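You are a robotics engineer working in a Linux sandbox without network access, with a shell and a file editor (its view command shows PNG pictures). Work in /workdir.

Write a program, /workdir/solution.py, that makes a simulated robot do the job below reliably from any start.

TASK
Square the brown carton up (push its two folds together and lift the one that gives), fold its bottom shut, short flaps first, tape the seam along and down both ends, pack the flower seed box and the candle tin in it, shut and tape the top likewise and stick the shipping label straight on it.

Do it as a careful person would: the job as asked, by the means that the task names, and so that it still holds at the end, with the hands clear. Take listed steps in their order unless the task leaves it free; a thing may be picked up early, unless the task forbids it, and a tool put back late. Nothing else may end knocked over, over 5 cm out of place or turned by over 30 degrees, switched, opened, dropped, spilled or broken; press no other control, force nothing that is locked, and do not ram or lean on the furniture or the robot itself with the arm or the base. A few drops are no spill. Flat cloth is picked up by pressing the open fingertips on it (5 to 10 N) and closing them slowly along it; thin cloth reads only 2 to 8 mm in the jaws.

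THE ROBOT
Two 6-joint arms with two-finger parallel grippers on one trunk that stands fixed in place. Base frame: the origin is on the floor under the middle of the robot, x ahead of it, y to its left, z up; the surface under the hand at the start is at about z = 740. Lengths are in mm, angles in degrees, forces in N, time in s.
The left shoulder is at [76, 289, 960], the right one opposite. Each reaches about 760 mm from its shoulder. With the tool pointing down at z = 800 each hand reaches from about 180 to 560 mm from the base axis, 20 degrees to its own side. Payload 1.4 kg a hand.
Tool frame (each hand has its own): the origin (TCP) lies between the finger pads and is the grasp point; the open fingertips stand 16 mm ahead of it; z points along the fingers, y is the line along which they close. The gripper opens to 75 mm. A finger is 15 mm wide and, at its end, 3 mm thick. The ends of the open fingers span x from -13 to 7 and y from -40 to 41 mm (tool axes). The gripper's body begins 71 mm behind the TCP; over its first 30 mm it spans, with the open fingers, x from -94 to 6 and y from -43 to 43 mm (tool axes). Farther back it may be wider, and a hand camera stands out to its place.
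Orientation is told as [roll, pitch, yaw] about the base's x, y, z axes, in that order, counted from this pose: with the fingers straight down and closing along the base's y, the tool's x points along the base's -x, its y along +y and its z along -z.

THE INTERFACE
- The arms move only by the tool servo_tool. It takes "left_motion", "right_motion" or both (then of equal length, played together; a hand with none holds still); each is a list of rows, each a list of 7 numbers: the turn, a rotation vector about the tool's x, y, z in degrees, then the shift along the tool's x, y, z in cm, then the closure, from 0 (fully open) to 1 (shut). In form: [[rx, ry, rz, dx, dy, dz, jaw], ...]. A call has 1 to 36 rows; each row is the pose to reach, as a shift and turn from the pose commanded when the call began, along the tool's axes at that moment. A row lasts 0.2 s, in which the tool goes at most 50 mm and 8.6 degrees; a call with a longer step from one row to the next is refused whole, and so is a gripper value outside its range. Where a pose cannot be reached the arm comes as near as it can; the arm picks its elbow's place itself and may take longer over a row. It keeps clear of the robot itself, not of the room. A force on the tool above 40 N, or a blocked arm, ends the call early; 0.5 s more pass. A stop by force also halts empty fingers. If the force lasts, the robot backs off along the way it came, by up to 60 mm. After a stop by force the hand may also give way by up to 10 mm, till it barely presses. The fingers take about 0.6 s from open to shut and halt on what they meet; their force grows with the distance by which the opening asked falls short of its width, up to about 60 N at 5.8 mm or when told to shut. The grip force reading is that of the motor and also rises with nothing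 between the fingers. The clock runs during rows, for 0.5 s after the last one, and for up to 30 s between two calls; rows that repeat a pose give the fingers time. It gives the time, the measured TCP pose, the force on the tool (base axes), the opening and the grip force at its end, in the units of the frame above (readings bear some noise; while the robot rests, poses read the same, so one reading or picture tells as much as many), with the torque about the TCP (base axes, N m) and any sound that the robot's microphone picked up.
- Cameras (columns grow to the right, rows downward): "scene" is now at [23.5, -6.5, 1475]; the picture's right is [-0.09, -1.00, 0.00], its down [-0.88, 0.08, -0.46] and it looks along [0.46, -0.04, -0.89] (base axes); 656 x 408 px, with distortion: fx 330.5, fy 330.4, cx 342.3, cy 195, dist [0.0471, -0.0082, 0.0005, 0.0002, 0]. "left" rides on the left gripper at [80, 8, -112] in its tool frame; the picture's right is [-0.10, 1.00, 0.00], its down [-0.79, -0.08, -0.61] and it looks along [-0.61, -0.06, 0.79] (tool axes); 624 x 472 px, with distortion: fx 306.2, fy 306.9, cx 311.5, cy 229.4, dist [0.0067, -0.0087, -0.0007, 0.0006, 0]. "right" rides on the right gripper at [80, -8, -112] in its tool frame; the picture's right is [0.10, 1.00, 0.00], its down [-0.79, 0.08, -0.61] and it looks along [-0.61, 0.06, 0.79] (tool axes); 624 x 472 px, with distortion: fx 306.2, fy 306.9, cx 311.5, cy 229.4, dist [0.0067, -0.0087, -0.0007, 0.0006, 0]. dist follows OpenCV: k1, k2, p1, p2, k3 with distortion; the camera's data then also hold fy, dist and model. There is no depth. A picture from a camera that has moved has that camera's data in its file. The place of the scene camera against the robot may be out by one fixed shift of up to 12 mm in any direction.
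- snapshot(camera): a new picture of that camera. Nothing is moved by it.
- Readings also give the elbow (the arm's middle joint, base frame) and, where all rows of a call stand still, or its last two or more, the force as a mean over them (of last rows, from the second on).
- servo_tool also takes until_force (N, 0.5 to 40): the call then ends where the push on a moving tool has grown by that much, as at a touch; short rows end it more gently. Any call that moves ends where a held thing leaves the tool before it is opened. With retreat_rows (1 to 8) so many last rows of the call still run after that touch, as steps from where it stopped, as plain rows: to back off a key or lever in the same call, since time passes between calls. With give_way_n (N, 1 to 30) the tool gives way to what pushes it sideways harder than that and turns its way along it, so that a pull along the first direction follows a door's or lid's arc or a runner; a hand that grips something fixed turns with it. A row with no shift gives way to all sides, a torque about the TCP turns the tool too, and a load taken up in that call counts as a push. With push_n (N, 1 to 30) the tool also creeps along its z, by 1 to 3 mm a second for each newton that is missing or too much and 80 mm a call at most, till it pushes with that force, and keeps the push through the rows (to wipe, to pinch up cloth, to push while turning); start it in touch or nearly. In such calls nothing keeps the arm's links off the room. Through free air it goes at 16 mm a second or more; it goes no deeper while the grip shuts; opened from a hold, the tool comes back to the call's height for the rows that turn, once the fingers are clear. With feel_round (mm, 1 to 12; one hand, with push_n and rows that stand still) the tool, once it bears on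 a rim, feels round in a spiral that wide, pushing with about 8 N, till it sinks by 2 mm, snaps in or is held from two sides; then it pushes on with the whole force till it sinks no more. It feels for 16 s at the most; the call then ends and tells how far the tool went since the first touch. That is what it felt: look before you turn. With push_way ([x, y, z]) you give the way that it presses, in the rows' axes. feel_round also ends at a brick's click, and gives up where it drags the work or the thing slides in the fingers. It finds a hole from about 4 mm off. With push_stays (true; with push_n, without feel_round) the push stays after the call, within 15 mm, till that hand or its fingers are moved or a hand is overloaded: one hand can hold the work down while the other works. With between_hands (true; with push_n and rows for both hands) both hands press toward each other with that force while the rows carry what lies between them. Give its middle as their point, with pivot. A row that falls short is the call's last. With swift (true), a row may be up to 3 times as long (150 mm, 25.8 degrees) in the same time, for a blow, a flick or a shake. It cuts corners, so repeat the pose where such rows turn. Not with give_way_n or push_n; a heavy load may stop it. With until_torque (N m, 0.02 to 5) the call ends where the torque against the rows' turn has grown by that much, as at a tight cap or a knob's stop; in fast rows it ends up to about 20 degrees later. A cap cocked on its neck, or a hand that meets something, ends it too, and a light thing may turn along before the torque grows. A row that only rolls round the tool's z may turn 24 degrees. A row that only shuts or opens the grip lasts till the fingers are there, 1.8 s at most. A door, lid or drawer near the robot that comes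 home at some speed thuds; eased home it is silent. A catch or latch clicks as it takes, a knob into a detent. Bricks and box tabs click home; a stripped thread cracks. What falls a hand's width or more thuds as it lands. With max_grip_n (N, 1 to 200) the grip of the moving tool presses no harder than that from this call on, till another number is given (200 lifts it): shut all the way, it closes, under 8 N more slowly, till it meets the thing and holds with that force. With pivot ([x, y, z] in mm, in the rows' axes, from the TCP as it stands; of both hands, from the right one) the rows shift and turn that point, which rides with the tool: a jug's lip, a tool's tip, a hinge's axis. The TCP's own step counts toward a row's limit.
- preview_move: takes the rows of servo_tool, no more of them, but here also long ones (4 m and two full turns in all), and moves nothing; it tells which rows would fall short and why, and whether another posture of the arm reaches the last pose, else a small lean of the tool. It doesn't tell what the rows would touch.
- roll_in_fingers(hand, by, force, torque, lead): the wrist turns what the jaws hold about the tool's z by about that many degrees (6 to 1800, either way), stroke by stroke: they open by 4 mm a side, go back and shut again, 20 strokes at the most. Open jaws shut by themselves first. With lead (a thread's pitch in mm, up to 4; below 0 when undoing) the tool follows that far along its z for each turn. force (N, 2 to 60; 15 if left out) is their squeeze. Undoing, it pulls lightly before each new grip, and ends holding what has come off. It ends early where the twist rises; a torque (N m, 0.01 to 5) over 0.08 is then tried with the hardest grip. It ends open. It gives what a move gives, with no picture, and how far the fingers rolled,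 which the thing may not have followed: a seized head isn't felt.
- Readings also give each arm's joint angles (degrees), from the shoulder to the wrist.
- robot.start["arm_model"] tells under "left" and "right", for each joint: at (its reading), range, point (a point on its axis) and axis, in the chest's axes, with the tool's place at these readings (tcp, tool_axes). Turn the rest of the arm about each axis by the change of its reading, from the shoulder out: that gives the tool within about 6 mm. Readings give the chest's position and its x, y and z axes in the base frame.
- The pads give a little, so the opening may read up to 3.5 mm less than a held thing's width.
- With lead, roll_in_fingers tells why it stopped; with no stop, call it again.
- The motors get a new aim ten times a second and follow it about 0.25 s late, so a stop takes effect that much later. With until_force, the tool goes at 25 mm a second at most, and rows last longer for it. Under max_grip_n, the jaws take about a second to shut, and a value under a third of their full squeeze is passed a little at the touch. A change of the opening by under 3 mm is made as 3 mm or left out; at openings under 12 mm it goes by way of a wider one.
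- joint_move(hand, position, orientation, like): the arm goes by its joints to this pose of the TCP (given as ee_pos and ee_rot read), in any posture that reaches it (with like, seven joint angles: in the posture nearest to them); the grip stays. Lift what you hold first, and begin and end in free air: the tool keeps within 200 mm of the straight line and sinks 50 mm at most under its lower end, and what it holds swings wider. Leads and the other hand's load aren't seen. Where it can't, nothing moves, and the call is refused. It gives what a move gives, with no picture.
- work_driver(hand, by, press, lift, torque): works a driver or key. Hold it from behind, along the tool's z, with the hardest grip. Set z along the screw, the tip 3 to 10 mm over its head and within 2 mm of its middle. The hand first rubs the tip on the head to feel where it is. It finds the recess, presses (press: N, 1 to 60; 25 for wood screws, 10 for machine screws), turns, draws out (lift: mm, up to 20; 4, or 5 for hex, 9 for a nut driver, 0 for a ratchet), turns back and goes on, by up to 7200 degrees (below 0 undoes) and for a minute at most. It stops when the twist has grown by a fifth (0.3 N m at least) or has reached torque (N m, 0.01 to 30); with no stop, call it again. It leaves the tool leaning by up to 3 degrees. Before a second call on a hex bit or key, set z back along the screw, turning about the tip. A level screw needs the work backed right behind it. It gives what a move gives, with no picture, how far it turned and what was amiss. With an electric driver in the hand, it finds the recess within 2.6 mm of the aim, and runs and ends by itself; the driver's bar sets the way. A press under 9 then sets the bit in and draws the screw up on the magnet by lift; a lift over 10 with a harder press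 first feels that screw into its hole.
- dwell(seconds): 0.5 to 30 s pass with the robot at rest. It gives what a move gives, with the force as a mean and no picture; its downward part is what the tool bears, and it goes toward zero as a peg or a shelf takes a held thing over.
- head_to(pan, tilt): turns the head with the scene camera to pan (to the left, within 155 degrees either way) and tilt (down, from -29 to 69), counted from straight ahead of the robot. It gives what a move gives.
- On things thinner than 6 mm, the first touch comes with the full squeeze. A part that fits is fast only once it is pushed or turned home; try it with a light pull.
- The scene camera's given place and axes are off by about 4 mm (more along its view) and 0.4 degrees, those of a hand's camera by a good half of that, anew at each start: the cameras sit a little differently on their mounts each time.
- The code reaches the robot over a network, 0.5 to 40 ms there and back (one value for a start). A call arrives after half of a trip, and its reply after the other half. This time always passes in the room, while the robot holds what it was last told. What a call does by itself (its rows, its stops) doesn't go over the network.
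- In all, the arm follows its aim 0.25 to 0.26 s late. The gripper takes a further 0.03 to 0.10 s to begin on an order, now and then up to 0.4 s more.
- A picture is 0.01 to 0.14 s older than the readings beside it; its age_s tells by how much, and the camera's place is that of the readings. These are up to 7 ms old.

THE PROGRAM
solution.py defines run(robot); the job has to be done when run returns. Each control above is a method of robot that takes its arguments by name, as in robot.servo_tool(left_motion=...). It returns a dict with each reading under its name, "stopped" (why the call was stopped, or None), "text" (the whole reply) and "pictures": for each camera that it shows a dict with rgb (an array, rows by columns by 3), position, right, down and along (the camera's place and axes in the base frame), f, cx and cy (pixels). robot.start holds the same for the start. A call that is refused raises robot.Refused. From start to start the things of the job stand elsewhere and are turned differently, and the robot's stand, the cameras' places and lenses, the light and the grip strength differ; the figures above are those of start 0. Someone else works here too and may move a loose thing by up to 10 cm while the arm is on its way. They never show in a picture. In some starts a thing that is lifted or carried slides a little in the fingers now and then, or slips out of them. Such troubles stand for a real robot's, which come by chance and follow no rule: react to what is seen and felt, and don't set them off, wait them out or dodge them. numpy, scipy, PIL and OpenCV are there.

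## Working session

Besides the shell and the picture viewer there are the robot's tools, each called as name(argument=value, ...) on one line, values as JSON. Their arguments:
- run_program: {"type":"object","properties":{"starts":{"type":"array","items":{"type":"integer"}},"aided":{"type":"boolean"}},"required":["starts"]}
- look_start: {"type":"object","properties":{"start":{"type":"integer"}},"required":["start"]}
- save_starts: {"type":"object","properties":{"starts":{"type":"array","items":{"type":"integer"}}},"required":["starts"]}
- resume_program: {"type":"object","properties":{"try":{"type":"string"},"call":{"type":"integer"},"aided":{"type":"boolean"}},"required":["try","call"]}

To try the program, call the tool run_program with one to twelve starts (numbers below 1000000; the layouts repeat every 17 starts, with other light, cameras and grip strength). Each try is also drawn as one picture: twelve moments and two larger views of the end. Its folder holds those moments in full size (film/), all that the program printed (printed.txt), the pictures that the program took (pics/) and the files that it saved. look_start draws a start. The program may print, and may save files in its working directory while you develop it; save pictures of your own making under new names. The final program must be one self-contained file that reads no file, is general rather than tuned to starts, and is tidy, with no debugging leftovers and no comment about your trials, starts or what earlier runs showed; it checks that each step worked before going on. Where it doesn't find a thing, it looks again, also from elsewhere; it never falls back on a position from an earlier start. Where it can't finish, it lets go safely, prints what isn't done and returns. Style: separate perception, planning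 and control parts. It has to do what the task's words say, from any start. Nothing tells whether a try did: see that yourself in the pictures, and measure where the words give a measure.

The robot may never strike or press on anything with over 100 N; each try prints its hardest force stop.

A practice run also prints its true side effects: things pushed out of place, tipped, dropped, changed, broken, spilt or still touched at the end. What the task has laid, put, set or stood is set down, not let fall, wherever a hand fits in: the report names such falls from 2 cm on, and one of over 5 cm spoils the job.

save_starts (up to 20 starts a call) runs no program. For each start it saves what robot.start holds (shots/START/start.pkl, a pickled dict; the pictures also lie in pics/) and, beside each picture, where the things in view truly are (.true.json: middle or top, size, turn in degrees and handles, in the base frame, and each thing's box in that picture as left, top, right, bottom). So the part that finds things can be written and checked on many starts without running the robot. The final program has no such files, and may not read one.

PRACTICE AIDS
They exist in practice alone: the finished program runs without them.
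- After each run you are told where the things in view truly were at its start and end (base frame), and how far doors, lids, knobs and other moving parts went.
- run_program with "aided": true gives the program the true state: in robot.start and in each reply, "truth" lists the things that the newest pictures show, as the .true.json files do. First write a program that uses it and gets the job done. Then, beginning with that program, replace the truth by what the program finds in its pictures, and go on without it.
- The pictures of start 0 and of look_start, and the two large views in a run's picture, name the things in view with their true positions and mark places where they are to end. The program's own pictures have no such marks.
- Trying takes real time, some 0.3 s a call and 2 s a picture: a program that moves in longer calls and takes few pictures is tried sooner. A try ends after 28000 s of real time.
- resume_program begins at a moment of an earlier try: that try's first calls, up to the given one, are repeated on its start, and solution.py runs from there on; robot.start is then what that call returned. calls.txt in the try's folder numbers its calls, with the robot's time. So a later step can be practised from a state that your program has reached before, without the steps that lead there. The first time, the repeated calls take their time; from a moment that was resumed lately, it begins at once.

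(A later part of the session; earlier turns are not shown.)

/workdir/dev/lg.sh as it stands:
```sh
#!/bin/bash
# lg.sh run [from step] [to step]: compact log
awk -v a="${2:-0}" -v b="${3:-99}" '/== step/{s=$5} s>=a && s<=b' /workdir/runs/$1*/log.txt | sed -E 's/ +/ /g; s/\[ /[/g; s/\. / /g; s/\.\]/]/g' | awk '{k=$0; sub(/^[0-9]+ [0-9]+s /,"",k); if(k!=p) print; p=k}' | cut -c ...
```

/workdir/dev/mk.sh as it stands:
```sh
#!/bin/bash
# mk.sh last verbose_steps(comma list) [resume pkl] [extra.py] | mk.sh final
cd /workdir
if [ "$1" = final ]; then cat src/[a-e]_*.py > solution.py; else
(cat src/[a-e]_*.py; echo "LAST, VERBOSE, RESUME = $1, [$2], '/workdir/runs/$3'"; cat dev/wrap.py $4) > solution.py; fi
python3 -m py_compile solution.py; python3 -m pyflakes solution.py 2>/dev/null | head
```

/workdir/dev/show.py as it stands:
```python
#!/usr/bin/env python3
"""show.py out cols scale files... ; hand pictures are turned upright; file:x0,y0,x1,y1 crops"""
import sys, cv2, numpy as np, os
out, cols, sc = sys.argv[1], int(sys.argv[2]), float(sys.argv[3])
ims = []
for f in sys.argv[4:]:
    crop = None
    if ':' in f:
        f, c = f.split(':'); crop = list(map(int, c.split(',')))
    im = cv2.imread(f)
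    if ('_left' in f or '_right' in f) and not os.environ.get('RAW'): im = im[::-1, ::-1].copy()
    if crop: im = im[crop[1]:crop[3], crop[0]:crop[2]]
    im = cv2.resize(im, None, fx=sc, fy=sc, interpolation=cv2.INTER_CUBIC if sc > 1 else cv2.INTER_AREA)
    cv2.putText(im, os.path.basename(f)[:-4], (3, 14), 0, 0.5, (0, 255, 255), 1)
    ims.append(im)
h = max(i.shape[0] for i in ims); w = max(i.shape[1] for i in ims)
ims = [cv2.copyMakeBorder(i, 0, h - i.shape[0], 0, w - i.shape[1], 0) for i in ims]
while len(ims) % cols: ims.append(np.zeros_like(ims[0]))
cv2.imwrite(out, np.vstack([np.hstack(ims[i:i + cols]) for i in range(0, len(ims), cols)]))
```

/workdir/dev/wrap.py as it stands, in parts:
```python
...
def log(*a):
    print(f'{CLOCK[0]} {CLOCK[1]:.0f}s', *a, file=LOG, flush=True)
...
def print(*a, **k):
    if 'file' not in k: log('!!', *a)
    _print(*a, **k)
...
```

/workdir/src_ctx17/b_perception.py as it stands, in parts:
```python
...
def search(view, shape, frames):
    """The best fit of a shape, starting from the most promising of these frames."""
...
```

View /workdir/runs/119_start158/film.png

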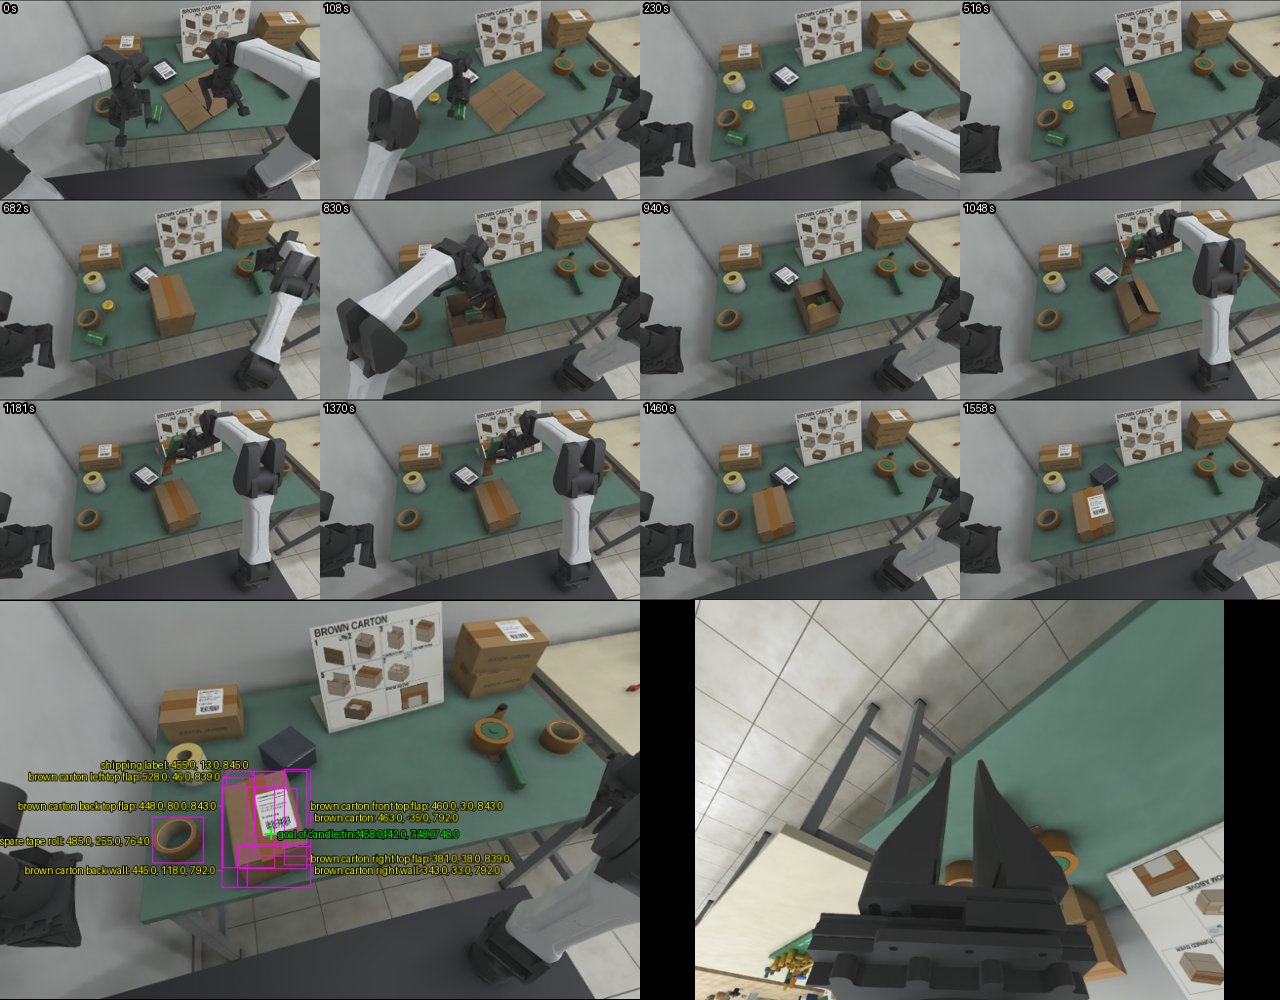

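```bash
cd /workdir && ls runs/119_start158; sed -n '1,3p;1130,1135p' runs/119_start158/calls.txt | cut -c1-400; ls runs/119_start158/pics | grep png | tail -45 | tr '\n' ' '; echo; ls runs/119_start167/pics | grep png | tail -45 | tr '\n' ' '; echo; grep -n "def tape_end" -A52 solution.py; cat dev/rl.sh; cat dev/wrap.py
```

```text
calls.txt
film
film.png
pics
printed.txt
solution.py
1 1.1 s head_to
2 1.2 s preview_move
3 3.3 s servo_tool
1130 1130.3 s preview_move
1131 1132.0 s servo_tool
1132 1132.0 s preview_move
1133 1133.3 s servo_tool
1134 1133.4 s preview_move
1135 1137.5 s servo_tool
189_left.png 193_left.png 197_left.png 202_left.png 208_right.png 213_right.png 217_right.png 222_right.png 227_right.png 230_scene.png 242_scene.png 284_scene.png 293_scene.png 309_scene.png 316_scene.png 366_scene.png 373_scene.png 386_scene.png 393_scene.png 473_scene.png 479_right.png 486_right.png 512_scene.png 516_right.png 520_right.png 547_scene.png 548_scene.png 690_scene.png 699_scene.png 728_scene.png 737_scene.png 754_scene.png 762_left.png 766_left.png 783_scene.png 798_scene.png 808_left.png 814_left.png 831_scene.png 846_scene.png 853_scene.png 910_scene.png 919_scene.png 932_scene.png 939_scene.png 
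210_left.png 216_left.png 220_left.png 227_right.png 231_right.png 235_right.png 240_right.png 244_right.png 247_scene.png 261_scene.png 303_scene.png 308_scene.png 324_scene.png 331_scene.png 387_scene.png 396_scene.png 409_scene.png 416_scene.png 494_scene.png 503_right.png 509_right.png 526_scene.png 535_right.png 541_right.png 565_scene.png 566_scene.png 702_scene.png 715_scene.png 744_scene.png 749_scene.png 766_scene.png 776_left.png 780_left.png 797_scene.png 812_scene.png 823_left.png 827_left.png 844_scene.png 859_scene.png 866_scene.png 913_scene.png 920_scene.png 933_scene.png 940_scene.png 996_scene.png 
2460:    def tape_end(self, upright):
2461-        self.observe('upright' if upright else 'inverted')
2462-        carton, empty = facing(self.carton.frame, 0), self.overview()
2463-        laid = tape_length(empty, carton, SHUT_TOP[upright]) if self.strips and np.mean(self.carton.extra[2:]) > 70 else 0
2464-        if not self.fetch_gun():
2465-            return False
2466-        if laid > LONG + 35 and apart(self.gun, self.gun_home) < 25:
2467-            return True
2468-        if self.strips > 3:
2469-            raise Trouble('the tape does not hold')
2470-        if laid <= LONG + 35 and not self.placed_for_tape(upright):
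2471-            return False
2472-        self.take_gun()
2473-        if laid <= LONG + 35:
2474-            self.carry_gun(self.gun_way())
2475-            taping = Taping(self.rig, carton, upright, [LOW_THINGS, *self.tall], laid)
2476-            taping.start(empty)
2477-            self.holding['right'] = None, taping.grip
2478-            self.confirm()
2479-            self.strips += 1
2480-            self.flaps = (88, 75, 75)
2481-            taping.lay(NEAR_SLOPE - 4 * (laid > LONG))
2482-            self.flaps = (88, 90, 90)
2483-        self.put_gun_back()
2484-        return False
2485-
2486-    # Turning the carton over.
2487-
2488-    def tumble(self):
2489-        """Lifts the carton's near end between a pad of each hand, so that it swings onto the far one."""
2490-        rig, carton = self.rig, facing(self.carton.frame, 0)
2491-        for hand in HANDS[::-1]:
2492-            self.go(hand, pads(carton, -88, 195, 55, 18)[hand], OPENING)
2493-        rig.move(pads(carton, *TUMBLE[0], 12), 15)
2494-        rig.settle(*HANDS)
2495-        self.confirm()
2496-        rig.move(pads(carton, *TUMBLE[0], -2), rows=3)
2497-        rig.move(pads(carton, *TUMBLE[0]), rows=4, push={hand: -4 * side * carton[:3, 1] for hand, side in SIDE.items()})
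2498-        for where in TUMBLE[1:]:
2499-            rig.move(pads(carton, *where), 8, 3)
2500-        self.state, self.carton.frame = 'tumbled', carton @ shift(35, 0, 0)
2501-        rig.move(pads(carton, 25, 198, 80, 3), rows=4, push=dict(left=0 * Z, right=0 * Z))
2502-        rig.move(pads(carton, 25, 205, 80, 15), 10)
2503-        rig.move(pads(carton, 15, 260, 70, 30), 20)
2504-
2505-    def turn_over(self):
2506-        """The carton on its end has nearly the outline of one that is bottom up; the tape on its top tells them apart."""
2507-        self.flaps = (0, 0, 0) if self.state == 'upright' else (88, 90, 90)
2508-        if self.state == 'tumbled':
2509-            seam = facing(self.fit_carton(self.overview(), 'inverted').frame, 0)
2510-            self.state = 'inverted' if tape_length(self.overview(), seam, SHUT_TOP[False]) > LONG - 30 else 'tumbled'
2511-        state = self.observe('upright', 'tumbled') if self.state == 'upright' else self.observe(self.state)
2512-        if state == 'inverted':
#!/bin/bash
/workdir/dev/lg.sh $1 $2 $2 | grep -E ' roll |!!' | awk '{$1="";$2="";$3=""; print}' | sed -E 's/^ +//; s/ \[/[/; s/-0([] ])/0\1/g' | tr '\n' ';' | cut -c1-${3:-2600}; echo


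# ---- dev wrapper
import pickle, os, time, traceback
np.set_printoptions(precision=1, suppress=True, linewidth=200)
LOG = open('log.txt', 'w')
def log(*a):
    print(f'{CLOCK[0]} {CLOCK[1]:.0f}s', *a, file=LOG, flush=True)
CLOCK = [0, 0.0]
TRUTH = {}
class Proxy:
    def __init__(s, robot): s._r = robot; s.start = robot.start; s.Refused = robot.Refused
    def __getattr__(s, n):
        f = getattr(s._r, n)
        def call(**k):
            r = f(**k); CLOCK[0] += 1
            if 'time_s' in r: CLOCK[1] = r['time_s']
            if n == 'preview_move' and 'fall short' in r['text']: log('SHORT', r['text'][:170])
            if n == 'servo_tool' and 'out of reach' in r['text']: log('REACH', r['text'][r['text'].index('out of reach') - 11:][:190].split(chr(10))[0])
            if n == 'joint_move': log('RESYNC', k['hand'])
            if r.get('stopped'):
                log('STOP', r['stopped'][:150], *[(h, ints(r[h + '_ee_pos']), ints(r[h + '_ee_rot']), 'F', ints(r[h + '_force']), 'q', ints(r[h + '_joint angles'])) for h in HANDS if h + '_motion' in k])
                if 'blocked' in r['stopped']: pickle.dump((k, {x: r[x] for x in r if x != 'pictures'}, s.before), open(f'blocked{CLOCK[0]}.pkl', 'wb'))
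            if 'left_ee_pos' in r: s.before = {x: r[x] for x in r if x != 'pictures'}
            if r.get('heard') and r['heard'] not in ('rip', 'snap'): log('HEARD', r['heard'])
            if n == 'snapshot':
                TRUTH.update({t['name']: t for t in r.get('truth') or []}); s.last = r
                if k['camera'] == 'scene' and r.get('truth'): log('   pic', brief(r['truth']))
            if n == 'servo_tool':
                s.forces = {h: np.array(r[h + '_force']) for h in HANDS}
                for h in HANDS:
                    if np.linalg.norm(s.forces[h]) > 28: log('FORCE', h, ints(s.forces[h]), 'at', ints(r[h + '_ee_pos']), 'q', ints(r[h + '_joint angles']))
            return r
        return call
def brief(truth):
    out = {}
    for t in truth:
        n = t['name']
        if 'now' in t:
            k = ''.join(x[0] for x in n.split()[2:4]).upper().replace('W', 'w'); v = t['now']
            if k == 'Bw': v = 180 - v
            if k[1] == 'w': k = 'w'
            if abs(v) > 1.5: out[k] = f'{k}={v:.0f}'
        elif n == 'brown carton': out['~'] = f"c{[int(x) for x in t['centre']]} y{t['yaw']:.0f} t{t['tilt']}"
    return ' '.join(out[k] for k in sorted(out))
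def true_of(name):
    t = TRUTH.get(name)
    return vec(*t['centre'][:2], t['yaw']) if t else None
def traced(cls, name, show):
    f = getattr(cls, name)
    def g(self, *a, **k):
        r = f(self, *a, **k); m = show(self, r, *a, **k)
        if m is not None: log(name, *m)
        return r
    setattr(cls, name, g)
traced(Job, 'find', lambda j, r, name, *a, **k: (name, place_of(r.frame), np.round(r.extra), f'q{r.quality:.2f}', *(['true', true_of(name)] if name in TRUTH else [])))
traced(Job, 'approach', lambda j, r, hand, name, *a: (hand, name, place_of(r)))
traced(Job, 'observe', lambda j, r, *a: (r,) if len(a) > 1 else None)
traced(Rig, 'held_up', lambda g, r, hand, by: (ints(g.arm[hand].lag),))
traced(Rig, 'grip', lambda g, r, hand, f: (hand, r, g.robot.before[hand + '_grip_force'], ints(g.arm[hand].lag)))
traced(Rig, 'insist', lambda g, r, ways, *a, **k: [f'{g.arm[h].push @ w:.0f}N {g.arm[h].lag @ w:.0f}/{ints(g.arm[h].lag)}' for h, w in ways.items()])
traced(Calibration, 'extended', lambda _, r, *a: (lambda c: (c.places[-1] - true_of('brown carton') if TRUTH else c.places[-1], ''.join(n[0] for n in r[1]), 'L', c.x[:6], c.x[6:9], round(c.x[15], 1), 'R', c.x[16:22], c.x[22:25], round(c.x[31], 1), round(c.x[38], 3)))(r[0]))
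traced(Job, 'plan_places', lambda j, r: ([place_of(getattr(j.places, k)).round().astype(int).tolist() for k in ('flat', 'bottom_across', 'bottom_along', 'top_across', 'top_along')],))
traced(Job, 'best_grip', lambda j, r, hand, item, *a: (hand, item.name, round(r[1], 1)))
traced(Taping, 'roll', lambda t, r, x, z, *a, **k: (round(x), z, (t.roller() - [0, 0, t.top]).round(), ''.join(w[0] for w in r)))
_find_label, _plan_label = find_label, plan_label
def find_label(v, f):
    r = _find_label(v, f); log('label', place_of(r), 'z', round(r[2, 3] - TABLE, 1)); return r
_refine, _tape_length, _find_roller = refine, tape_length, find_roller
def tape_length(*a):
    r = _tape_length(*a); log('tape length', round(r - LONG)); return r
def find_roller(*a):
    r = _find_roller(*a); log('roller off', r); return r
def refine(*a, **k):
    r = _refine(*a, **k)
    import sys
    if sys._getframe(1).f_code.co_name in ('confirm', 'approach', 'descend', 'find_roller'): log('  refit', f'q{r.quality:.2f} d{apart(r.frame, a[2]):.0f}')
    return r
STEP = [0]
def ints(v): return ','.join(str(int(round(x))) for x in v)
traced(Rig, 'play', lambda g, r, paths, *a, **k: [f"{h[0].upper()} {ints(apply(g.arm[h].pose, g.arm[h].point))} lag {ints(g.arm[h].lag)} F {ints(g.robot.forces[h])} |" for h in paths] if STEP[0] in VERBOSE else None)
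def touch(g, r, paths, *a, **k):
    tips = {h: apply(g.arm[h].goal, (1.5, 0, 15))[2] - TABLE for h in paths}
    if len(paths) == 2 and max(tips.values()) < 2 and g.left.push[2] < -1.5:
        return ['TOUCH'] + [(apply(g.arm[h].pose, (1.5, 0, 15)) - apply(g.arm[h].goal, (1.5, 0, 15)) * (1, 1, 0) - TABLE * Z) for h in HANDS]
traced(Rig, 'play', touch)
_settle = Rig.settle
def settle(g, *hs, **k):
    try: _settle(g, *hs, **k)
    except Trouble: log('settle', *[(h, ints(g.arm[h].goal[:3, 3]), 'lag', ints(g.arm[h].lag), ints(g.arm[h].q - g.arm[h].offset)) for h in hs]); raise
Rig.settle = settle
_print = print
def print(*a, **k):
    if 'file' not in k: log('!!', *a)
    _print(*a, **k)
class Pick(pickle.Pickler):
    def persistent_id(s, o):
        if isinstance(o, Proxy): return 'robot'
        if callable(o) and getattr(o, '__name__', '') in globals() and not isinstance(o, type): return o.__name__
        if isinstance(o, type) and globals().get(o.__name__) is o: return o.__name__
        if isinstance(o, View): return 'None'
def run(robot):
    robot = Proxy(robot); first = 0
    if robot.start['time_s'] > 0.5:
        class Un(pickle.Unpickler):
            def persistent_load(s, n): return robot if n == 'robot' else None if n == 'None' else globals()[n]
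        first, CLOCK[:], job = Un(open(RESUME, 'rb')).load()
        fresh = make_items()
        for a, b in zip(job.items, fresh): a.way, a.lean, a.force, a.off_middle = b.way, b.lean, b.force, b.off_middle
        if first <= 6: job.rig.calibration.tips = {}
        job.rest = dict(PARK)
        job.__dict__.setdefault('drags', 0); 'poster' in job.__dict__ and setattr(job, 'backdrop', poster_blocks(job.poster)); job.__dict__.setdefault('short_leans', (0, 0)); job.__dict__.setdefault('label_pressed', False)
        if 'fixup' in globals(): fixup(job)
    else:
        job = Job(robot)
    steps = job.steps()
    for i, (name, step) in list(enumerate(steps))[first:LAST]:
        Pick(open(f'state{i}.pkl', 'wb')).dump((i, CLOCK, job))
        STEP[0] = i; log('== step', i, name); _print(f'[{i}:{CLOCK[0]}]', end=' ')
        try:
            if not job.attempt(step):
                print('not done:', name); return
        except Exception:
            print(traceback.format_exc()[-700:]); return
    Pick(open(f'state{i + 1}.pkl', 'wb')).dump((i + 1, CLOCK, job))
    print('end', CLOCK)
```

```bash
cd /workdir; for s in 158 167; do ls runs/119_start$s/pics | grep 'scene.png' | sort -n | tail -22 | tr '\n' ' '; echo; done
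```

```text
910_scene.png 919_scene.png 932_scene.png 939_scene.png 1020_scene.png 1062_scene.png 1063_scene.png 1181_scene.png 1220_scene.png 1221_scene.png 1264_scene.png 1306_scene.png 1307_scene.png 1350_scene.png 1394_scene.png 1395_scene.png 1461_scene.png 1466_scene.png 1481_scene.png 1512_scene.png 1521_scene.png 1596_scene.png 
859_scene.png 866_scene.png 913_scene.png 920_scene.png 933_scene.png 940_scene.png 996_scene.png 1040_scene.png 1041_scene.png 1161_scene.png 1205_scene.png 1206_scene.png 1249_scene.png 1282_scene.png 1283_scene.png 1326_scene.png 1358_scene.png 1359_scene.png 1428_scene.png 1460_scene.png 1467_scene.png 1540_scene.png 
```

```bash
cd /workdir && a=runs/119_start158/pics; b=runs/119_start167/pics; c=:260,140,420,290; python3 dev/show.py tmp/s.png 4 2 $a/1181_scene.png$c $a/1264_scene.png$c $a/1350_scene.png$c $a/1461_scene.png$c $b/1161_scene.png$c $b/1249_scene.png$c $b/1326_scene.png$c $b/1428_scene.png$c
```

```text
(no output)
```

View /workdir/tmp/s.png

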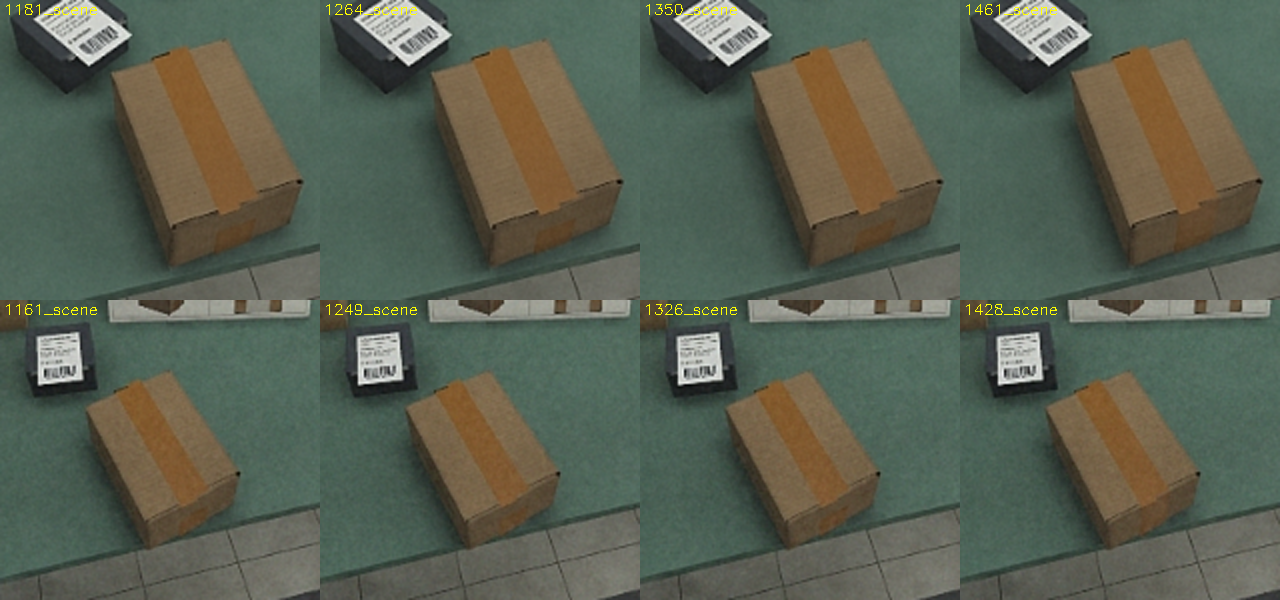

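```bash
cd /workdir && python3 - <<'EOF'
import glob,re
for f in sorted(glob.glob('runs/1[01]*/log.txt')):
    step=None; rows={}
    for l in open(f):
        m=re.search(r'== step (\d+)',l)
        if m: step=int(m[1])
        m=re.search(r' roll (-?\d+) 9 \[\s*(-?\d+)\.\s+(-?\d+)\.\s+(-?\d+)\.',l)
        if m: rows.setdefault(step,[]).append(tuple(int(x) for x in m.groups()))
    out=[]
    for s,r in rows.items():
        z=[x[3] for x in r]
        drop=min(b[3]-a[3] for a,b in zip(r,r[1:])) if len(r)>1 else 0
        out.append(f'{s}: min {min(z)} at x={r[z.index(min(z))][0]} drop {drop}')
    if out: print(f.split('/')[1], *out, sep=' | ')
EOF
dev/mk.sh 16 ""
```

```text
103_start82 | 10: min -17 at x=-100 drop -22 | 15: min 4 at x=-50 drop -1
103_start84 | 10: min 3 at x=-100 drop -2 | 15: min 5 at x=-50 drop -2
103_start88 | 10: min 4 at x=-100 drop -3 | 15: min 4 at x=-76 drop -1
103_start90 | 10: min 2 at x=-100 drop -2 | 15: min 4 at x=-38 drop -2
103_start91 | 10: min 5 at x=-74 drop -2 | 15: min 6 at x=-62 drop -2
103_start92 | 10: min 8 at x=90 drop -2 | 15: min 7 at x=-62 drop -2
103_start95 | 10: min 4 at x=-88 drop -1 | 15: min 5 at x=-88 drop -2
103_start98 | 10: min 5 at x=-14 drop -2 | 15: min 4 at x=22 drop -2
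105_start100 | 10: min 8 at x=-100 drop -2 | 15: min 9 at x=-88 drop -2
105_start103 | 10: min 5 at x=-50 drop -2 | 15: min 7 at x=-38 drop -1
105_start104 | 10: min -43 at x=-100 drop -44 | 15: min 4 at x=-14 drop -2
105_start106 | 10: min 7 at x=-2 drop -2 | 15: min 8 at x=-62 drop -2
105_start110 | 10: min 2 at x=-100 drop -3 | 15: min 2 at x=10 drop -2
105_start111 | 10: min 6 at x=-100 drop -2 | 15: min 1 at x=54 drop -15
105_start113 | 10: min 6 at x=-26 drop -1 | 15: min 7 at x=-76 drop -1
105_start114 | 10: min 4 at x=-88 drop -4 | 15: min 5 at x=-88 drop -1
107_start103 | 10: min 5 at x=-62 drop -1
110_start114 | 10: min 3 at x=-100 drop -2 | 15: min 5 at x=-100 drop -2
111_start114 | 10: min 7 at x=-74 drop -2
113_start114 | 10: min 4 at x=-100 drop -2 | 15: min 5 at x=-62 drop -2
114_start115 | 10: min 3 at x=10 drop -3 | 15: min 2 at x=22 drop -2
114_start118 | 10: min 4 at x=-100 drop -1 | 15: min -17 at x=90 drop -17
114_start119 | 10: min 8 at x=-2 drop -2 | 15: min 8 at x=-26 drop -2
114_start120 | 10: min 7 at x=-14 drop -1 | 15: min 7 at x=-100 drop -1
114_start122 | 10: min 9 at x=90 drop -1 | 15: min 6 at x=102 drop -2
114_start124 | 10: min -1 at x=-100 drop -5 | 15: min 3 at x=-88 drop -2
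114_start127 | 10: min 4 at x=-100 drop -2 | 15: min -62 at x=90 drop -59
114_start133 | 10: min 3 at x=-88 drop -2 | 15: min 6 at x=-2 drop -1
115_start118 | 15: min -19 at x=90 drop -14
116_start118 | 15: min 6 at x=-50 drop -1
117_start123 | 10: min 8 at x=-26 drop -1 | 15: min 7 at x=-50 drop -2
117_start129 | 10: min 5 at x=-26 drop -1 | 15: min 5 at x=-2 drop -6
117_start132 | 10: min 3 at x=90 drop -9 | 15: min 4 at x=-2 drop -4
117_start135 | 10: min 4 at x=-100 drop -2 | 15: min 6 at x=-76 drop -1
117_start139 | 10: min 4 at x=22 drop -3 | 15: min 5 at x=-74 drop -1
117_start152 | 10: min 3 at x=-100 drop -3 | 15: min 6 at x=-38 drop -1
118_start121 | 10: min 5 at x=90 drop -5
```

run_program(starts=[158,167])

```text
start 158: the program ran to its end; ended at 1399 s after 1438 calls; force stops 0; side effects: none; picture: runs/120_start158/film.png
truly, at the start (base frame, mm): brown carton middle [475.0, -182.0, 742.0], turned -65.0 degrees; flower seed box middle [421.0, 6.0, 760.0], turned 166.0 degrees; brown carton inside top [435.0, -201.0, 818.0], turned -65.0 degrees; candle tin middle [580.0, 129.0, 761.0], turned 157.0 degrees; shipping label middle [657.0, -62.0, 815.0], turned -60.0 degrees; brown carton left bottom flap middle [383.0, -186.0, 748.0], turned to 0.0 degrees (shut 90.0, open 0.0); brown carton front bottom flap middle [395.0, -220.0, 742.0], turned to 0.0 degrees (shut 90.0, open 0.0); brown carton left wall middle [460.0, -150.0, 748.0], turned to 2.0 degrees (shut 90.0, open 0.0); brown carton back bottom flap middle [459.0, -355.0, 751.0], turned to 0.0 degrees (shut 90.0, open 0.0); brown carton back wall middle [539.0, -317.0, 751.0], turned to 178.0 degrees (shut 90.0, open 0.0); brown carton left top flap middle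 [537.0, -114.0, 748.0], turned to 0.0 degrees (shut 90.0, open 0.0); brown carton front top flap middle [555.0, -144.0, 742.0], turned to 0.0 degrees (shut 90.0, open 0.0); spare tape roll middle [485.0, 255.0, 764.0], turned -90.0 degrees; brown carton back top flap middle [620.0, -279.0, 751.0], turned to 0.0 degrees (shut 90.0, open 0.0); label feeder middle [679.0, -49.0, 777.0], turned -60.0 degrees
truly, at the end (base frame, mm): brown carton middle [454.0, -236.0, 792.0], turned -177.0 degrees; candle tin middle [433.0, -146.0, 766.0], turned -78.0 degrees; shipping label middle [657.0, -62.0, 815.0], turned -60.0 degrees; spare tape roll middle [485.0, 255.0, 764.0], turned -90.0 degrees; brown carton right top flap middle [374.0, -162.0, 839.0], turned to 90.5 degrees (shut 90.0, open 0.0); brown carton right wall middle [336.0, -165.0, 792.0], turned to 88.1 degrees (shut 90.0, open 0.0); brown carton front top flap middle [452.0, -197.0, 843.0], turned to 90.4 degrees (shut 90.0, open 0.0)
truly, parts that move: brown carton left bottom flap turns from 90 (shut) to 0 (open) degrees: 0 at the start, 0 to 145.8 on the way, 89.7 at the end; brown carton front bottom flap turns from 90 (shut) to 0 (open) degrees: 0 at the start, -0.6 to 90.3 on the way, 90 at the end; brown carton left wall turns from 90 (shut) to 0 (open) degrees: 2 at the start, 2 to 135 on the way, 88.1 at the end; brown carton back bottom flap turns from 90 (shut) to 0 (open) degrees: 0 at the start, -13.6 to 90.3 on the way, 90 at the end; brown carton back wall turns from 90 (shut) to 0 (open) degrees: 178 at the start, 45 to 178 on the way, 91.9 at the end; brown carton left top flap turns from 90 (shut) to 0 (open) degrees: 0 at the start, 0 to 150.8 on the way, 91.6 at the end; brown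 carton front top flap turns from 90 (shut) to 0 (open) degrees: 0 at the start, -1.2 to 90.4 on the way, 90.4 at the end; brown carton back top flap turns from 90 (shut) to 0 (open) degrees: 0 at the start, -0.7 to 90.3 on the way, 90.3 at the end
[0:0] [1:6] [2:53] [3:53] [4:92] [5:135] [6:161] [7:207] [8:260] [9:282] [10:442] [11:657] [12:727] [13:775] [14:817] [15:983] trouble: the left hand does not get clear
trouble: the left arm has no free way
trouble: the left arm has no free way
trouble: the roller has slipped off the carton
end [1437, 1399.4]

start 167: the program ran to its end; ended at 686 s after 614 calls; force stops 0; side effects: none; picture: runs/120_start167/film.png
truly, at the start (base frame, mm): flower seed box middle [502.0, 65.0, 760.0], turned -51.0 degrees; brown carton inside top [506.0, -318.0, 818.0], turned -115.0 degrees; candle tin middle [425.0, -84.0, 761.0], turned -43.0 degrees; shipping label middle [657.0, 19.0, 815.0], turned -95.0 degrees; brown carton front bottom flap middle [466.0, -300.0, 742.0], turned to 0.0 degrees (shut 90.0, open 0.0); brown carton left bottom flap middle [484.0, -270.0, 748.0], turned to 0.0 degrees (shut 90.0, open 0.0); brown carton back bottom flap middle [404.0, -436.0, 751.0], turned to 0.0 degrees (shut 90.0, open 0.0); brown carton right bottom flap middle [393.0, -470.0, 744.0], turned to -0.0 degrees (shut 90.0, open 0.0); brown carton left wall middle [561.0, -305.0, 748.0], turned to 2.0 degrees (shut 90.0, open 0.0); brown carton back wall middle [484.0, -473.0, 751.0], turned to 178.0 degrees (shut 90.0, open 0.0); spare tape roll middle [485.0, 255.0, 764.0], turned -90.0 degrees; brown carton left top flap middle [639.0, -340.0, 748.0], turned to 0.0 degrees (shut 90.0, open 0.0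); brown carton front top flap middle [628.0, -374.0, 742.0], turned to 0.0 degrees (shut 90.0, open 0.0); brown carton back top flap middle [565.0, -510.0, 751.0], turned to 0.0 degrees (shut 90.0, open 0.0); label feeder middle [683.0, 17.0, 777.0], turned -95.0 degrees
truly, at the end (base frame, mm): brown carton middle [439.0, 48.0, 742.0], turned -87.0 degrees; flower seed box middle [357.0, 219.0, 760.0], turned 2.0 degrees; brown carton inside top [394.0, 45.0, 818.0], turned -87.0 degrees; candle tin middle [543.0, 208.0, 761.0], turned -141.0 degrees; shipping label middle [657.0, 19.0, 815.0], turned -95.0 degrees; brown carton left bottom flap middle [352.0, 79.0, 759.0], turned to 0.1 degrees (shut 90.0, open 0.0); spare tape roll middle [485.0, 256.0, 764.0], turned -90.0 degrees; brown carton front bottom flap middle [350.0, 43.0, 742.0], turned to 0.5 degrees (shut 90.0, open 0.0); brown carton left wall middle [437.0, 84.0, 759.0], turned to 10.2 degrees (shut 90.0, open 0.0); brown carton left top flap middle [522.0, 90.0, 759.0], turned to -0.8 degrees (shut 90.0, open 0.0)
truly, parts that move: brown carton front bottom flap turns from 90 (shut) to 0 (open) degrees: 0 at the start, 0 to 1.1 on the way, 0.5 at the end; brown carton left bottom flap turns from 90 (shut) to 0 (open) degrees: 0 at the start, 0 to 0.4 on the way, 0.1 at the end; brown carton back bottom flap turns from 90 (shut) to 0 (open) degrees: 0 at the start, 0 to 0.1 on the way, 0.1 at the end; brown carton right bottom flap turns from 90 (shut) to 0 (open) degrees: -0 at the start, -0.1 to -0 on the way, -0.1 at the end; brown carton left wall turns from 90 (shut) to 0 (open) degrees: 2 at the start, 2 to 95.1 on the way, 10.2 at the end; brown carton back wall turns from 90 (shut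) to 0 (open) degrees: 178 at the start, 84.9 to 178 on the way, 169.8 at the end; brown carton left top flap turns from 90 (shut) to 0 (open) degrees: 0 at the start, -0.8 to 0.6 on the way, -0.8 at the end; brown carton front top flap turns from 90 (shut) to 0 (open) degrees: 0 at the start, 0 to 1 on the way, 0.8 at the end
[0:0] [1:6] [2:54] [3:54] trouble: stopped in row 7 (left hand): the held thing left the tool
[4:131] trouble: stopped in row 7 (left hand): the held thing left the tool
[5:206] [6:246] [7:292] trouble: the carton has been moved
trouble: the carton has been moved
trouble: the carton has been moved
trouble: the carton has been moved
trouble: the carton has been moved
not done: square the carton up
```

```bash
cd /workdir && dev/lg.sh 120_start167 5 7 | cut -c1-220 | head -90
```

```text
206 218s == step 5 bring the carton within reach
206 218s find carton [541.3 -337.4 -115.2] [] q0.94
208 222s held_up 2,-2,2
213 224s refit q0.94 d3
223 233s held_up -2,3,-7
224 233s find carton [516 -259.7 -117.7] [] q0.96
226 238s held_up -3,2,-9
228 241s held_up -2,2,-2
233 243s refit q0.93 d2
243 256s held_up -1,3,-4
245 259s held_up 0,-2,0
246 259s find carton [446.5 -108.7 -82.7] [] q0.97
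246 259s == step 6 calibrate at the work place
246 259s find carton [446.5 -108.7 -82.7] [] q0.97
248 263s held_up -2,2,-1
252 269s held_up -1,1,-2
256 274s held_up -1,1,-1
260 279s held_up 1,0,2
264 282s held_up 0,1,-1
269 288s held_up 0,0,-1
271 293s held_up 1,1,1
275 296s held_up 1,2,-4
279 302s held_up 0,-2,-1
283 310s held_up 1,-3,0
287 314s held_up 1,-3,-1
291 320s held_up -1,3,-3
292 320s find carton [446.4 -108.8 -82.6] [] q0.97
292 320s extended [450.2 -111.1 -82.6] slllllrrrr L [-0.1 0.6 0.1 1.2 0.2 -0.8] [-2.1 1.5 -2.1] -2.2 R [0.5 0 0.8 -1.8 1.6 3.5] [-1.4 -1.5 0.2] -0.0 0.981
292 320s == step 7 square the carton up
292 320s find carton [450 -110.7 -82.6] [] q0.97
292 320s observe flat
292 320s find carton [450 -110.7 -82.6] [] q0.97
294 332s held_up -3,1,0
296 336s held_up -9,7,2
301 338s refit q0.96 d2
303 339s play TOUCH [-0.3 0.6 -0.3] [0.9 -2.1 7.4]
305 341s play TOUCH [1.4 2.4 -0 ] [1 4.1 8 ]
338 387s held_up -3,5,-8
340 390s held_up 1,-1,-3
341 390s find carton [441.9 -3.2 -81.1] [] q0.67
341 390s observe flat
341 390s find carton [441.9 -3.2 -81.1] [] q0.67
343 394s held_up -2,1,0
345 398s held_up -6,2,0
354 401s refit q0.95 d63
354 401s !! trouble: the carton has been moved
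364 411s held_up 0,0,-3
366 414s held_up 2,-1,0
367 414s find carton [442.6 65.5 -86.8] [] q0.90
367 414s observe flat
367 414s find carton [442.6 65.5 -86.8] [] q0.90
369 418s held_up 1,1,1
371 422s held_up 7,0,6
378 425s refit q0.96 d6
388 437s held_up 0,-2,-1
390 440s held_up -1,3,-7
391 440s find carton [452.3 -112.7 -85.6] [] q0.96
391 440s observe flat
391 440s find carton [452.3 -112.7 -85.6] [] q0.96
393 445s held_up -4,1,-1
395 448s held_up 0,3,-6
402 451s refit q0.95 d2
404 453s play TOUCH [-0.3 -0.5 0.3] [0.2 -2.6 7.2]
406 455s play TOUCH [3.3 -0.2 0.7] [-0.2 7.2 7.9]
439 500s held_up -3,3,-3
441 503s held_up 3,1,0
442 503s find carton [476.1 -9.2 -92.7] [] q0.70
442 503s observe flat
442 503s find carton [476.1 -9.2 -92.7] [] q0.70
444 508s held_up 1,0,0
446 511s held_up 2,0,1
453 514s refit q0.94 d95
453 514s !! trouble: the carton has been moved
463 523s held_up 1,0,0
465 527s held_up 0,-2,-2
466 527s find carton [414.3 56.1 -88.4] [] q0.90
466 527s observe flat
466 527s find carton [414.3 56.1 -88.4] [] q0.90
468 531s held_up -1,1,-1
470 535s held_up 6,0,5
479 538s refit q0.95 d18
479 538s !! trouble: the carton has been moved
489 548s held_up 0,1,-3
491 551s held_up 1,1,1
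492 551s find carton [406.8 58.8 -85.9] [] q0.94
492 551s observe flat
492 551s find carton [406.8 58.8 -85.9] [] q0.94
494 555s held_up 4,-3,3
496 559s held_up 7,2,4
505 562s refit q0.96 d17
```

View /workdir/runs/120_start167/film.png

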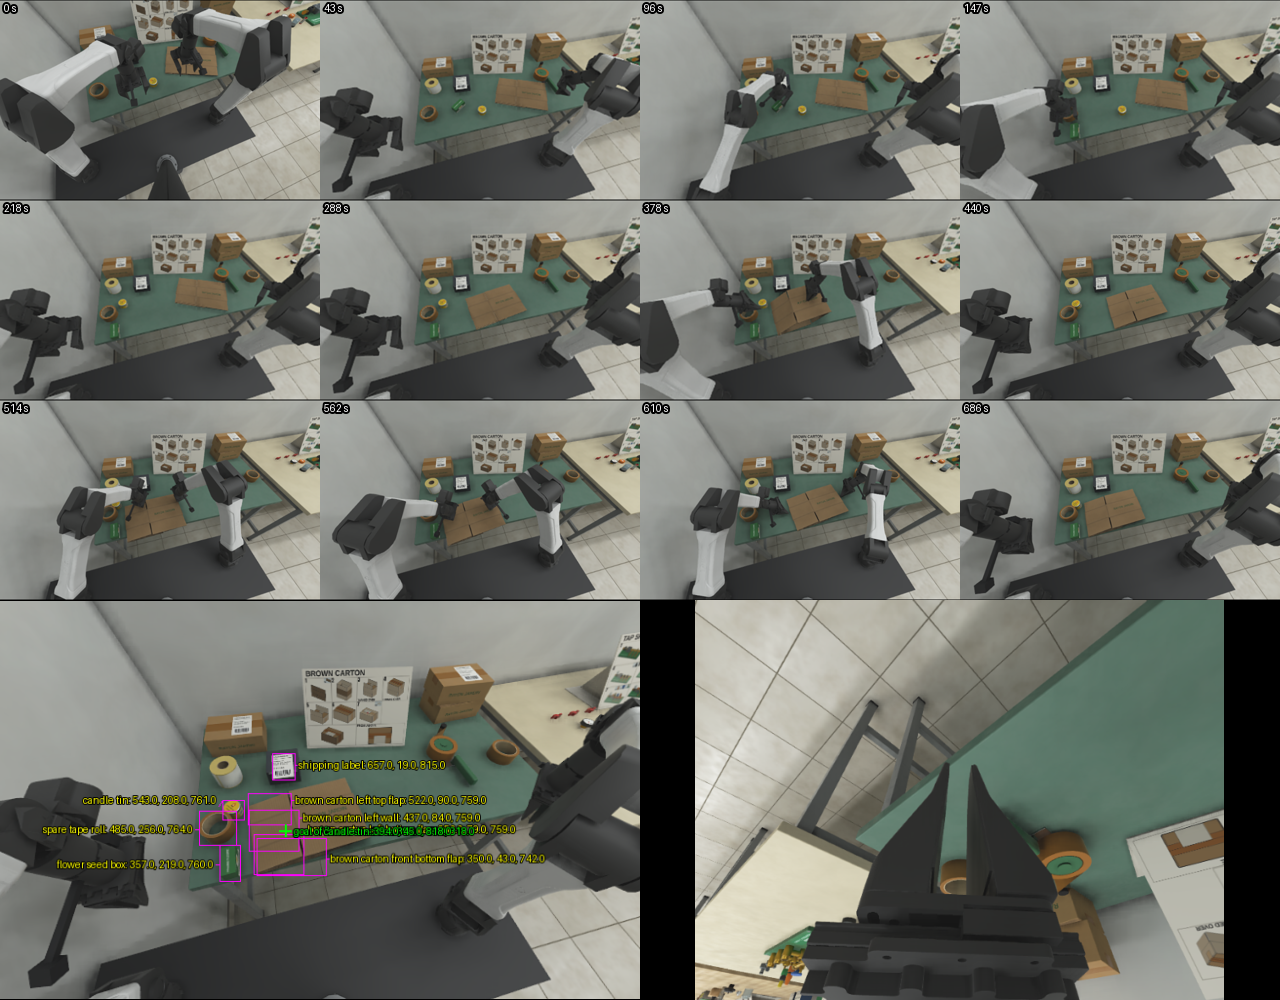

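```bash
cd /workdir && dev/lg.sh 120_start158 15 15 | grep -v ' roll ' | cut -c1-200 | head -70; dev/rl.sh 120_start158 15 4000
```

```text
983 1003s == step 15 tape the top
983 1003s find carton [443.9 -159.2 5.2] [93 86 51 54] q0.93
983 1003s find tape gun [566.2 -659.5 -12.7] [] q0.74
985 1008s held_up -3,2,-10
991 1011s refit q0.70 d10
991 1011s approach right tape gun [576.1 -661.3 -12.5]
1006 1021s STOP stopped in row 3 (right hand): the held thing left the tool; the commanded pose is now the measured one ('right', '530,-670,766', '3,-36,-17', 'F', '0,0,0', 'q', '-41,66,0,55,25,73,-20
1007 1022s RESYNC right
1009 1024s grip right 22.0 18.0 -3,5,-3
1011 1026s grip right 21.8 57.5 -3,5,-3
1015 1028s held_up -1,1,8
1021 1044s held_up -2,2,3
1029 1048s refit q0.49 d21
1029 1048s roller off [4.2 -7.2 5.4]
1030 1048s refit q0.92 d0
1032 1052s held_up -7,6,-6
1124 1104s HEARD snap, rip
1151 1119s SHORT left hand would fall short: row 2, 3, 4 (row 2: the arm would meet the other arm; short by 11.0 mm and 2.0 degrees; another posture of the arm reaches the last pose)
1152 1120s REACH 
1155 1124s held_up 14,-24,39
1155 1124s !! trouble: the left hand does not get clear
1167 1140s held_up -1,-1,1
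1178 1152s SHORT left hand would fall short: row 11 (row 11: joint 4 at its end (1 is at the shoulder); short by 9.0 mm and 1.0 degrees; no clear posture reaches the last pose from here; 
1179 1152s SHORT left hand would fall short: row 21, 22, 23, 24, 25, 26, 27 (row 21: joint 4 at its end (1 is at the shoulder); short by 8.0 mm and 2.0 degrees; no clear posture reaches t
1180 1152s SHORT left hand would fall short: row 13, 14, 21, 22, 23, 24, 25, 26, 27, 28, 29 (row 13: joint 4 at its end (1 is at the shoulder); short by 32.0 mm and 5.0 degrees; no clear 
1180 1152s !! trouble: the left arm has no free way
1189 1160s SHORT left hand would fall short: row 10, 11 (row 10: joint 4 at its end (1 is at the shoulder); short by 5.0 mm and 1.0 degrees; no clear posture reaches the last pose from he
1190 1160s SHORT left hand would fall short: row 19, 20, 21, 22, 23, 24, 25, 26, 27 (row 19: joint 4 at its end (1 is at the shoulder); short by 4.0 mm and 2.0 degrees; no clear posture r
1191 1160s SHORT left hand would fall short: row 18, 19, 20, 21, 22, 23, 24, 25, 26 (row 18: joint 4 at its end (1 is at the shoulder); short by 32.0 mm and 6.0 degrees; no clear posture 
1191 1160s !! trouble: the left arm has no free way
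1194 1162s SHORT left hand would fall short: row 3, 4, 5, 6 (row 3: joint 4 at its end (1 is at the shoulder); short by 10.0 mm and 0.0 degrees; no clear posture reaches the last pose fro
1195 1163s REACH 
1196 1164s RESYNC left
1202 1171s held_up 1,-1,1
1204 1174s held_up 1,0,0
1205 1174s find carton [434.6 -144.3 -2.5] [93 86 80 85] q0.96
1205 1174s tape length -109
1205 1174s find tape gun [570.8 -658.9 -13.4] [] q0.74
1207 1179s held_up -2,1,1
1214 1181s refit q0.94 d1
1228 1194s held_up 1,-3,-2
1229 1194s find carton [445.4 -158.9 2.6] [93 87 78 86] q0.96
1229 1194s tape length -109
1229 1194s find tape gun [570.1 -658.8 -13.2] [] q0.75
1231 1198s held_up 1,1,-6
1237 1200s refit q0.71 d10
1237 1200s approach right tape gun [579.7 -660 -13 ]
1251 1211s grip right 22.0 17.5 -3,2,-3
1253 1212s grip right 21.8 57.5 -3,2,-3
1257 1215s held_up -2,0,9
1263 1232s held_up 3,-1,4
1271 1235s refit q0.54 d19
1271 1235s roller off [1.5 -5.2 2.5]
1272 1235s refit q0.96 d0
1296 1253s held_up 1,-1,-2
1304 1257s !! trouble: the roller has slipped off the carton
1316 1273s held_up 2,0,0
1328 1290s held_up 3,-2,-1
1330 1293s held_up 0,-2,1
1331 1293s find carton [445.9 -158.7 2.4] [93 88 80 85] q0.96
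1331 1293s tape length 11
1331 1293s find tape gun [571.2 -661.8 -13 ] [] q0.74
1333 1297s held_up -1,-1,-2
1342 1302s refit q0.72 d8
1342 1302s approach right tape gun [578.4 -663.7 -12.6]
1357 1313s grip right 22.1 17.4 -1,1,-2
1359 1315s grip right 21.8 57.0 -1,0,-2
1363 1318s held_up -1,0,8
1369 1334s held_up 1,1,0
1371 1335s refit q0.59 d20
133 -60[132 1 -62];123 -64[132 0 -66];125 -64[128 0 -61] r;125 -60[127 0 -57];125 -55[128 0 -55];125 -48[128 -1 -48] r;125 -40[128 -1 -41];125 -32[128 -1 -34];125 -22[129 -2 -28] r;125 -12[129 1 -19];125 -5.244060678637567[95 13 -1] r;127 -10[111 3 -1];127 16[111 -3 24];102 16[82 -3 16];102 9[81 -1 10];102 9[73 -11 -2] r;90 9[63 -1 -2];78 9[53 1 -2];66 9[46 1 -2];58 9[46 -2 -3];58 20[45 -2 11];142 20[122 6 22];133 -60[129 1 -55];123 -64[128 -2 -59] r;125 -64[123 -1 -64];125 -60[122 -2 -60];125 -55[122 -2 -59];125 -48[123 -1 -56];125 -40[122 0 -49] r;125 -32[123 0 -41];125 -22[123 -1 -32] r;125 -12[124 -1 -23];125 -1.3022368484192555[32 25 -1] r;127 -10[86 3 -2];127 16[86 -3 15];102 16[60 -3 9];102 9[58 -2 0];102 9[56 -4 -3] sr;90 9[42 1 -3] r;78 9[32 1 -3];66 9[33 -4 -3];58 9[35 -7 -3];58 20[29 -8 2];142 20[99 6 11];102 16[60 3 4];102 9[60 1 1];102 9[57 1 -3] r;90 9[44 4 -4];78 9[34 3 -4] r;66 9[34 -3 -4];58 9[35 -5 -4];trouble: the left hand does not get clear;trouble: the left arm has no free way;trouble: the left arm has no free way;10 16[10 0 17];10 9[10 1 8];10 9[4 -2 3] r;-2 9[-6 1 3];-14 9[-18 1 3] r;-26 9[-33 2 3] r;-38 9[-43 0 3];-50 9[-54 -1 3] r;-62 9[-67 0 3] r;-74 9[-80 0 3];-76 9[-81 1 3];-88 9[-92 -1 3];-100 9[-131 0 -21];trouble: the roller has slipped off the carton;-76 16[-77 -1 15];-76 9[-78 1 7];-76 9[-79 -1 4] r;-88 9[-92 1 4] r;-100 9[-103 2 4];-102 16[-103 -2 12];-133 16[-134 1 12];-133 -17[-135 0 -26];-120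 -17[-126 4 -27];-123 -18[-118 -3 -19] r;-123 -26[-119 0 -25];-123 -35[-119 0 -36];-123 -44[-119 1 -43];-123 -53[-120 1 -53] r;-123 -60[-120 -1 -59] sr;-140 -55[-142 1 -59];end[1437, 1399.4];
```

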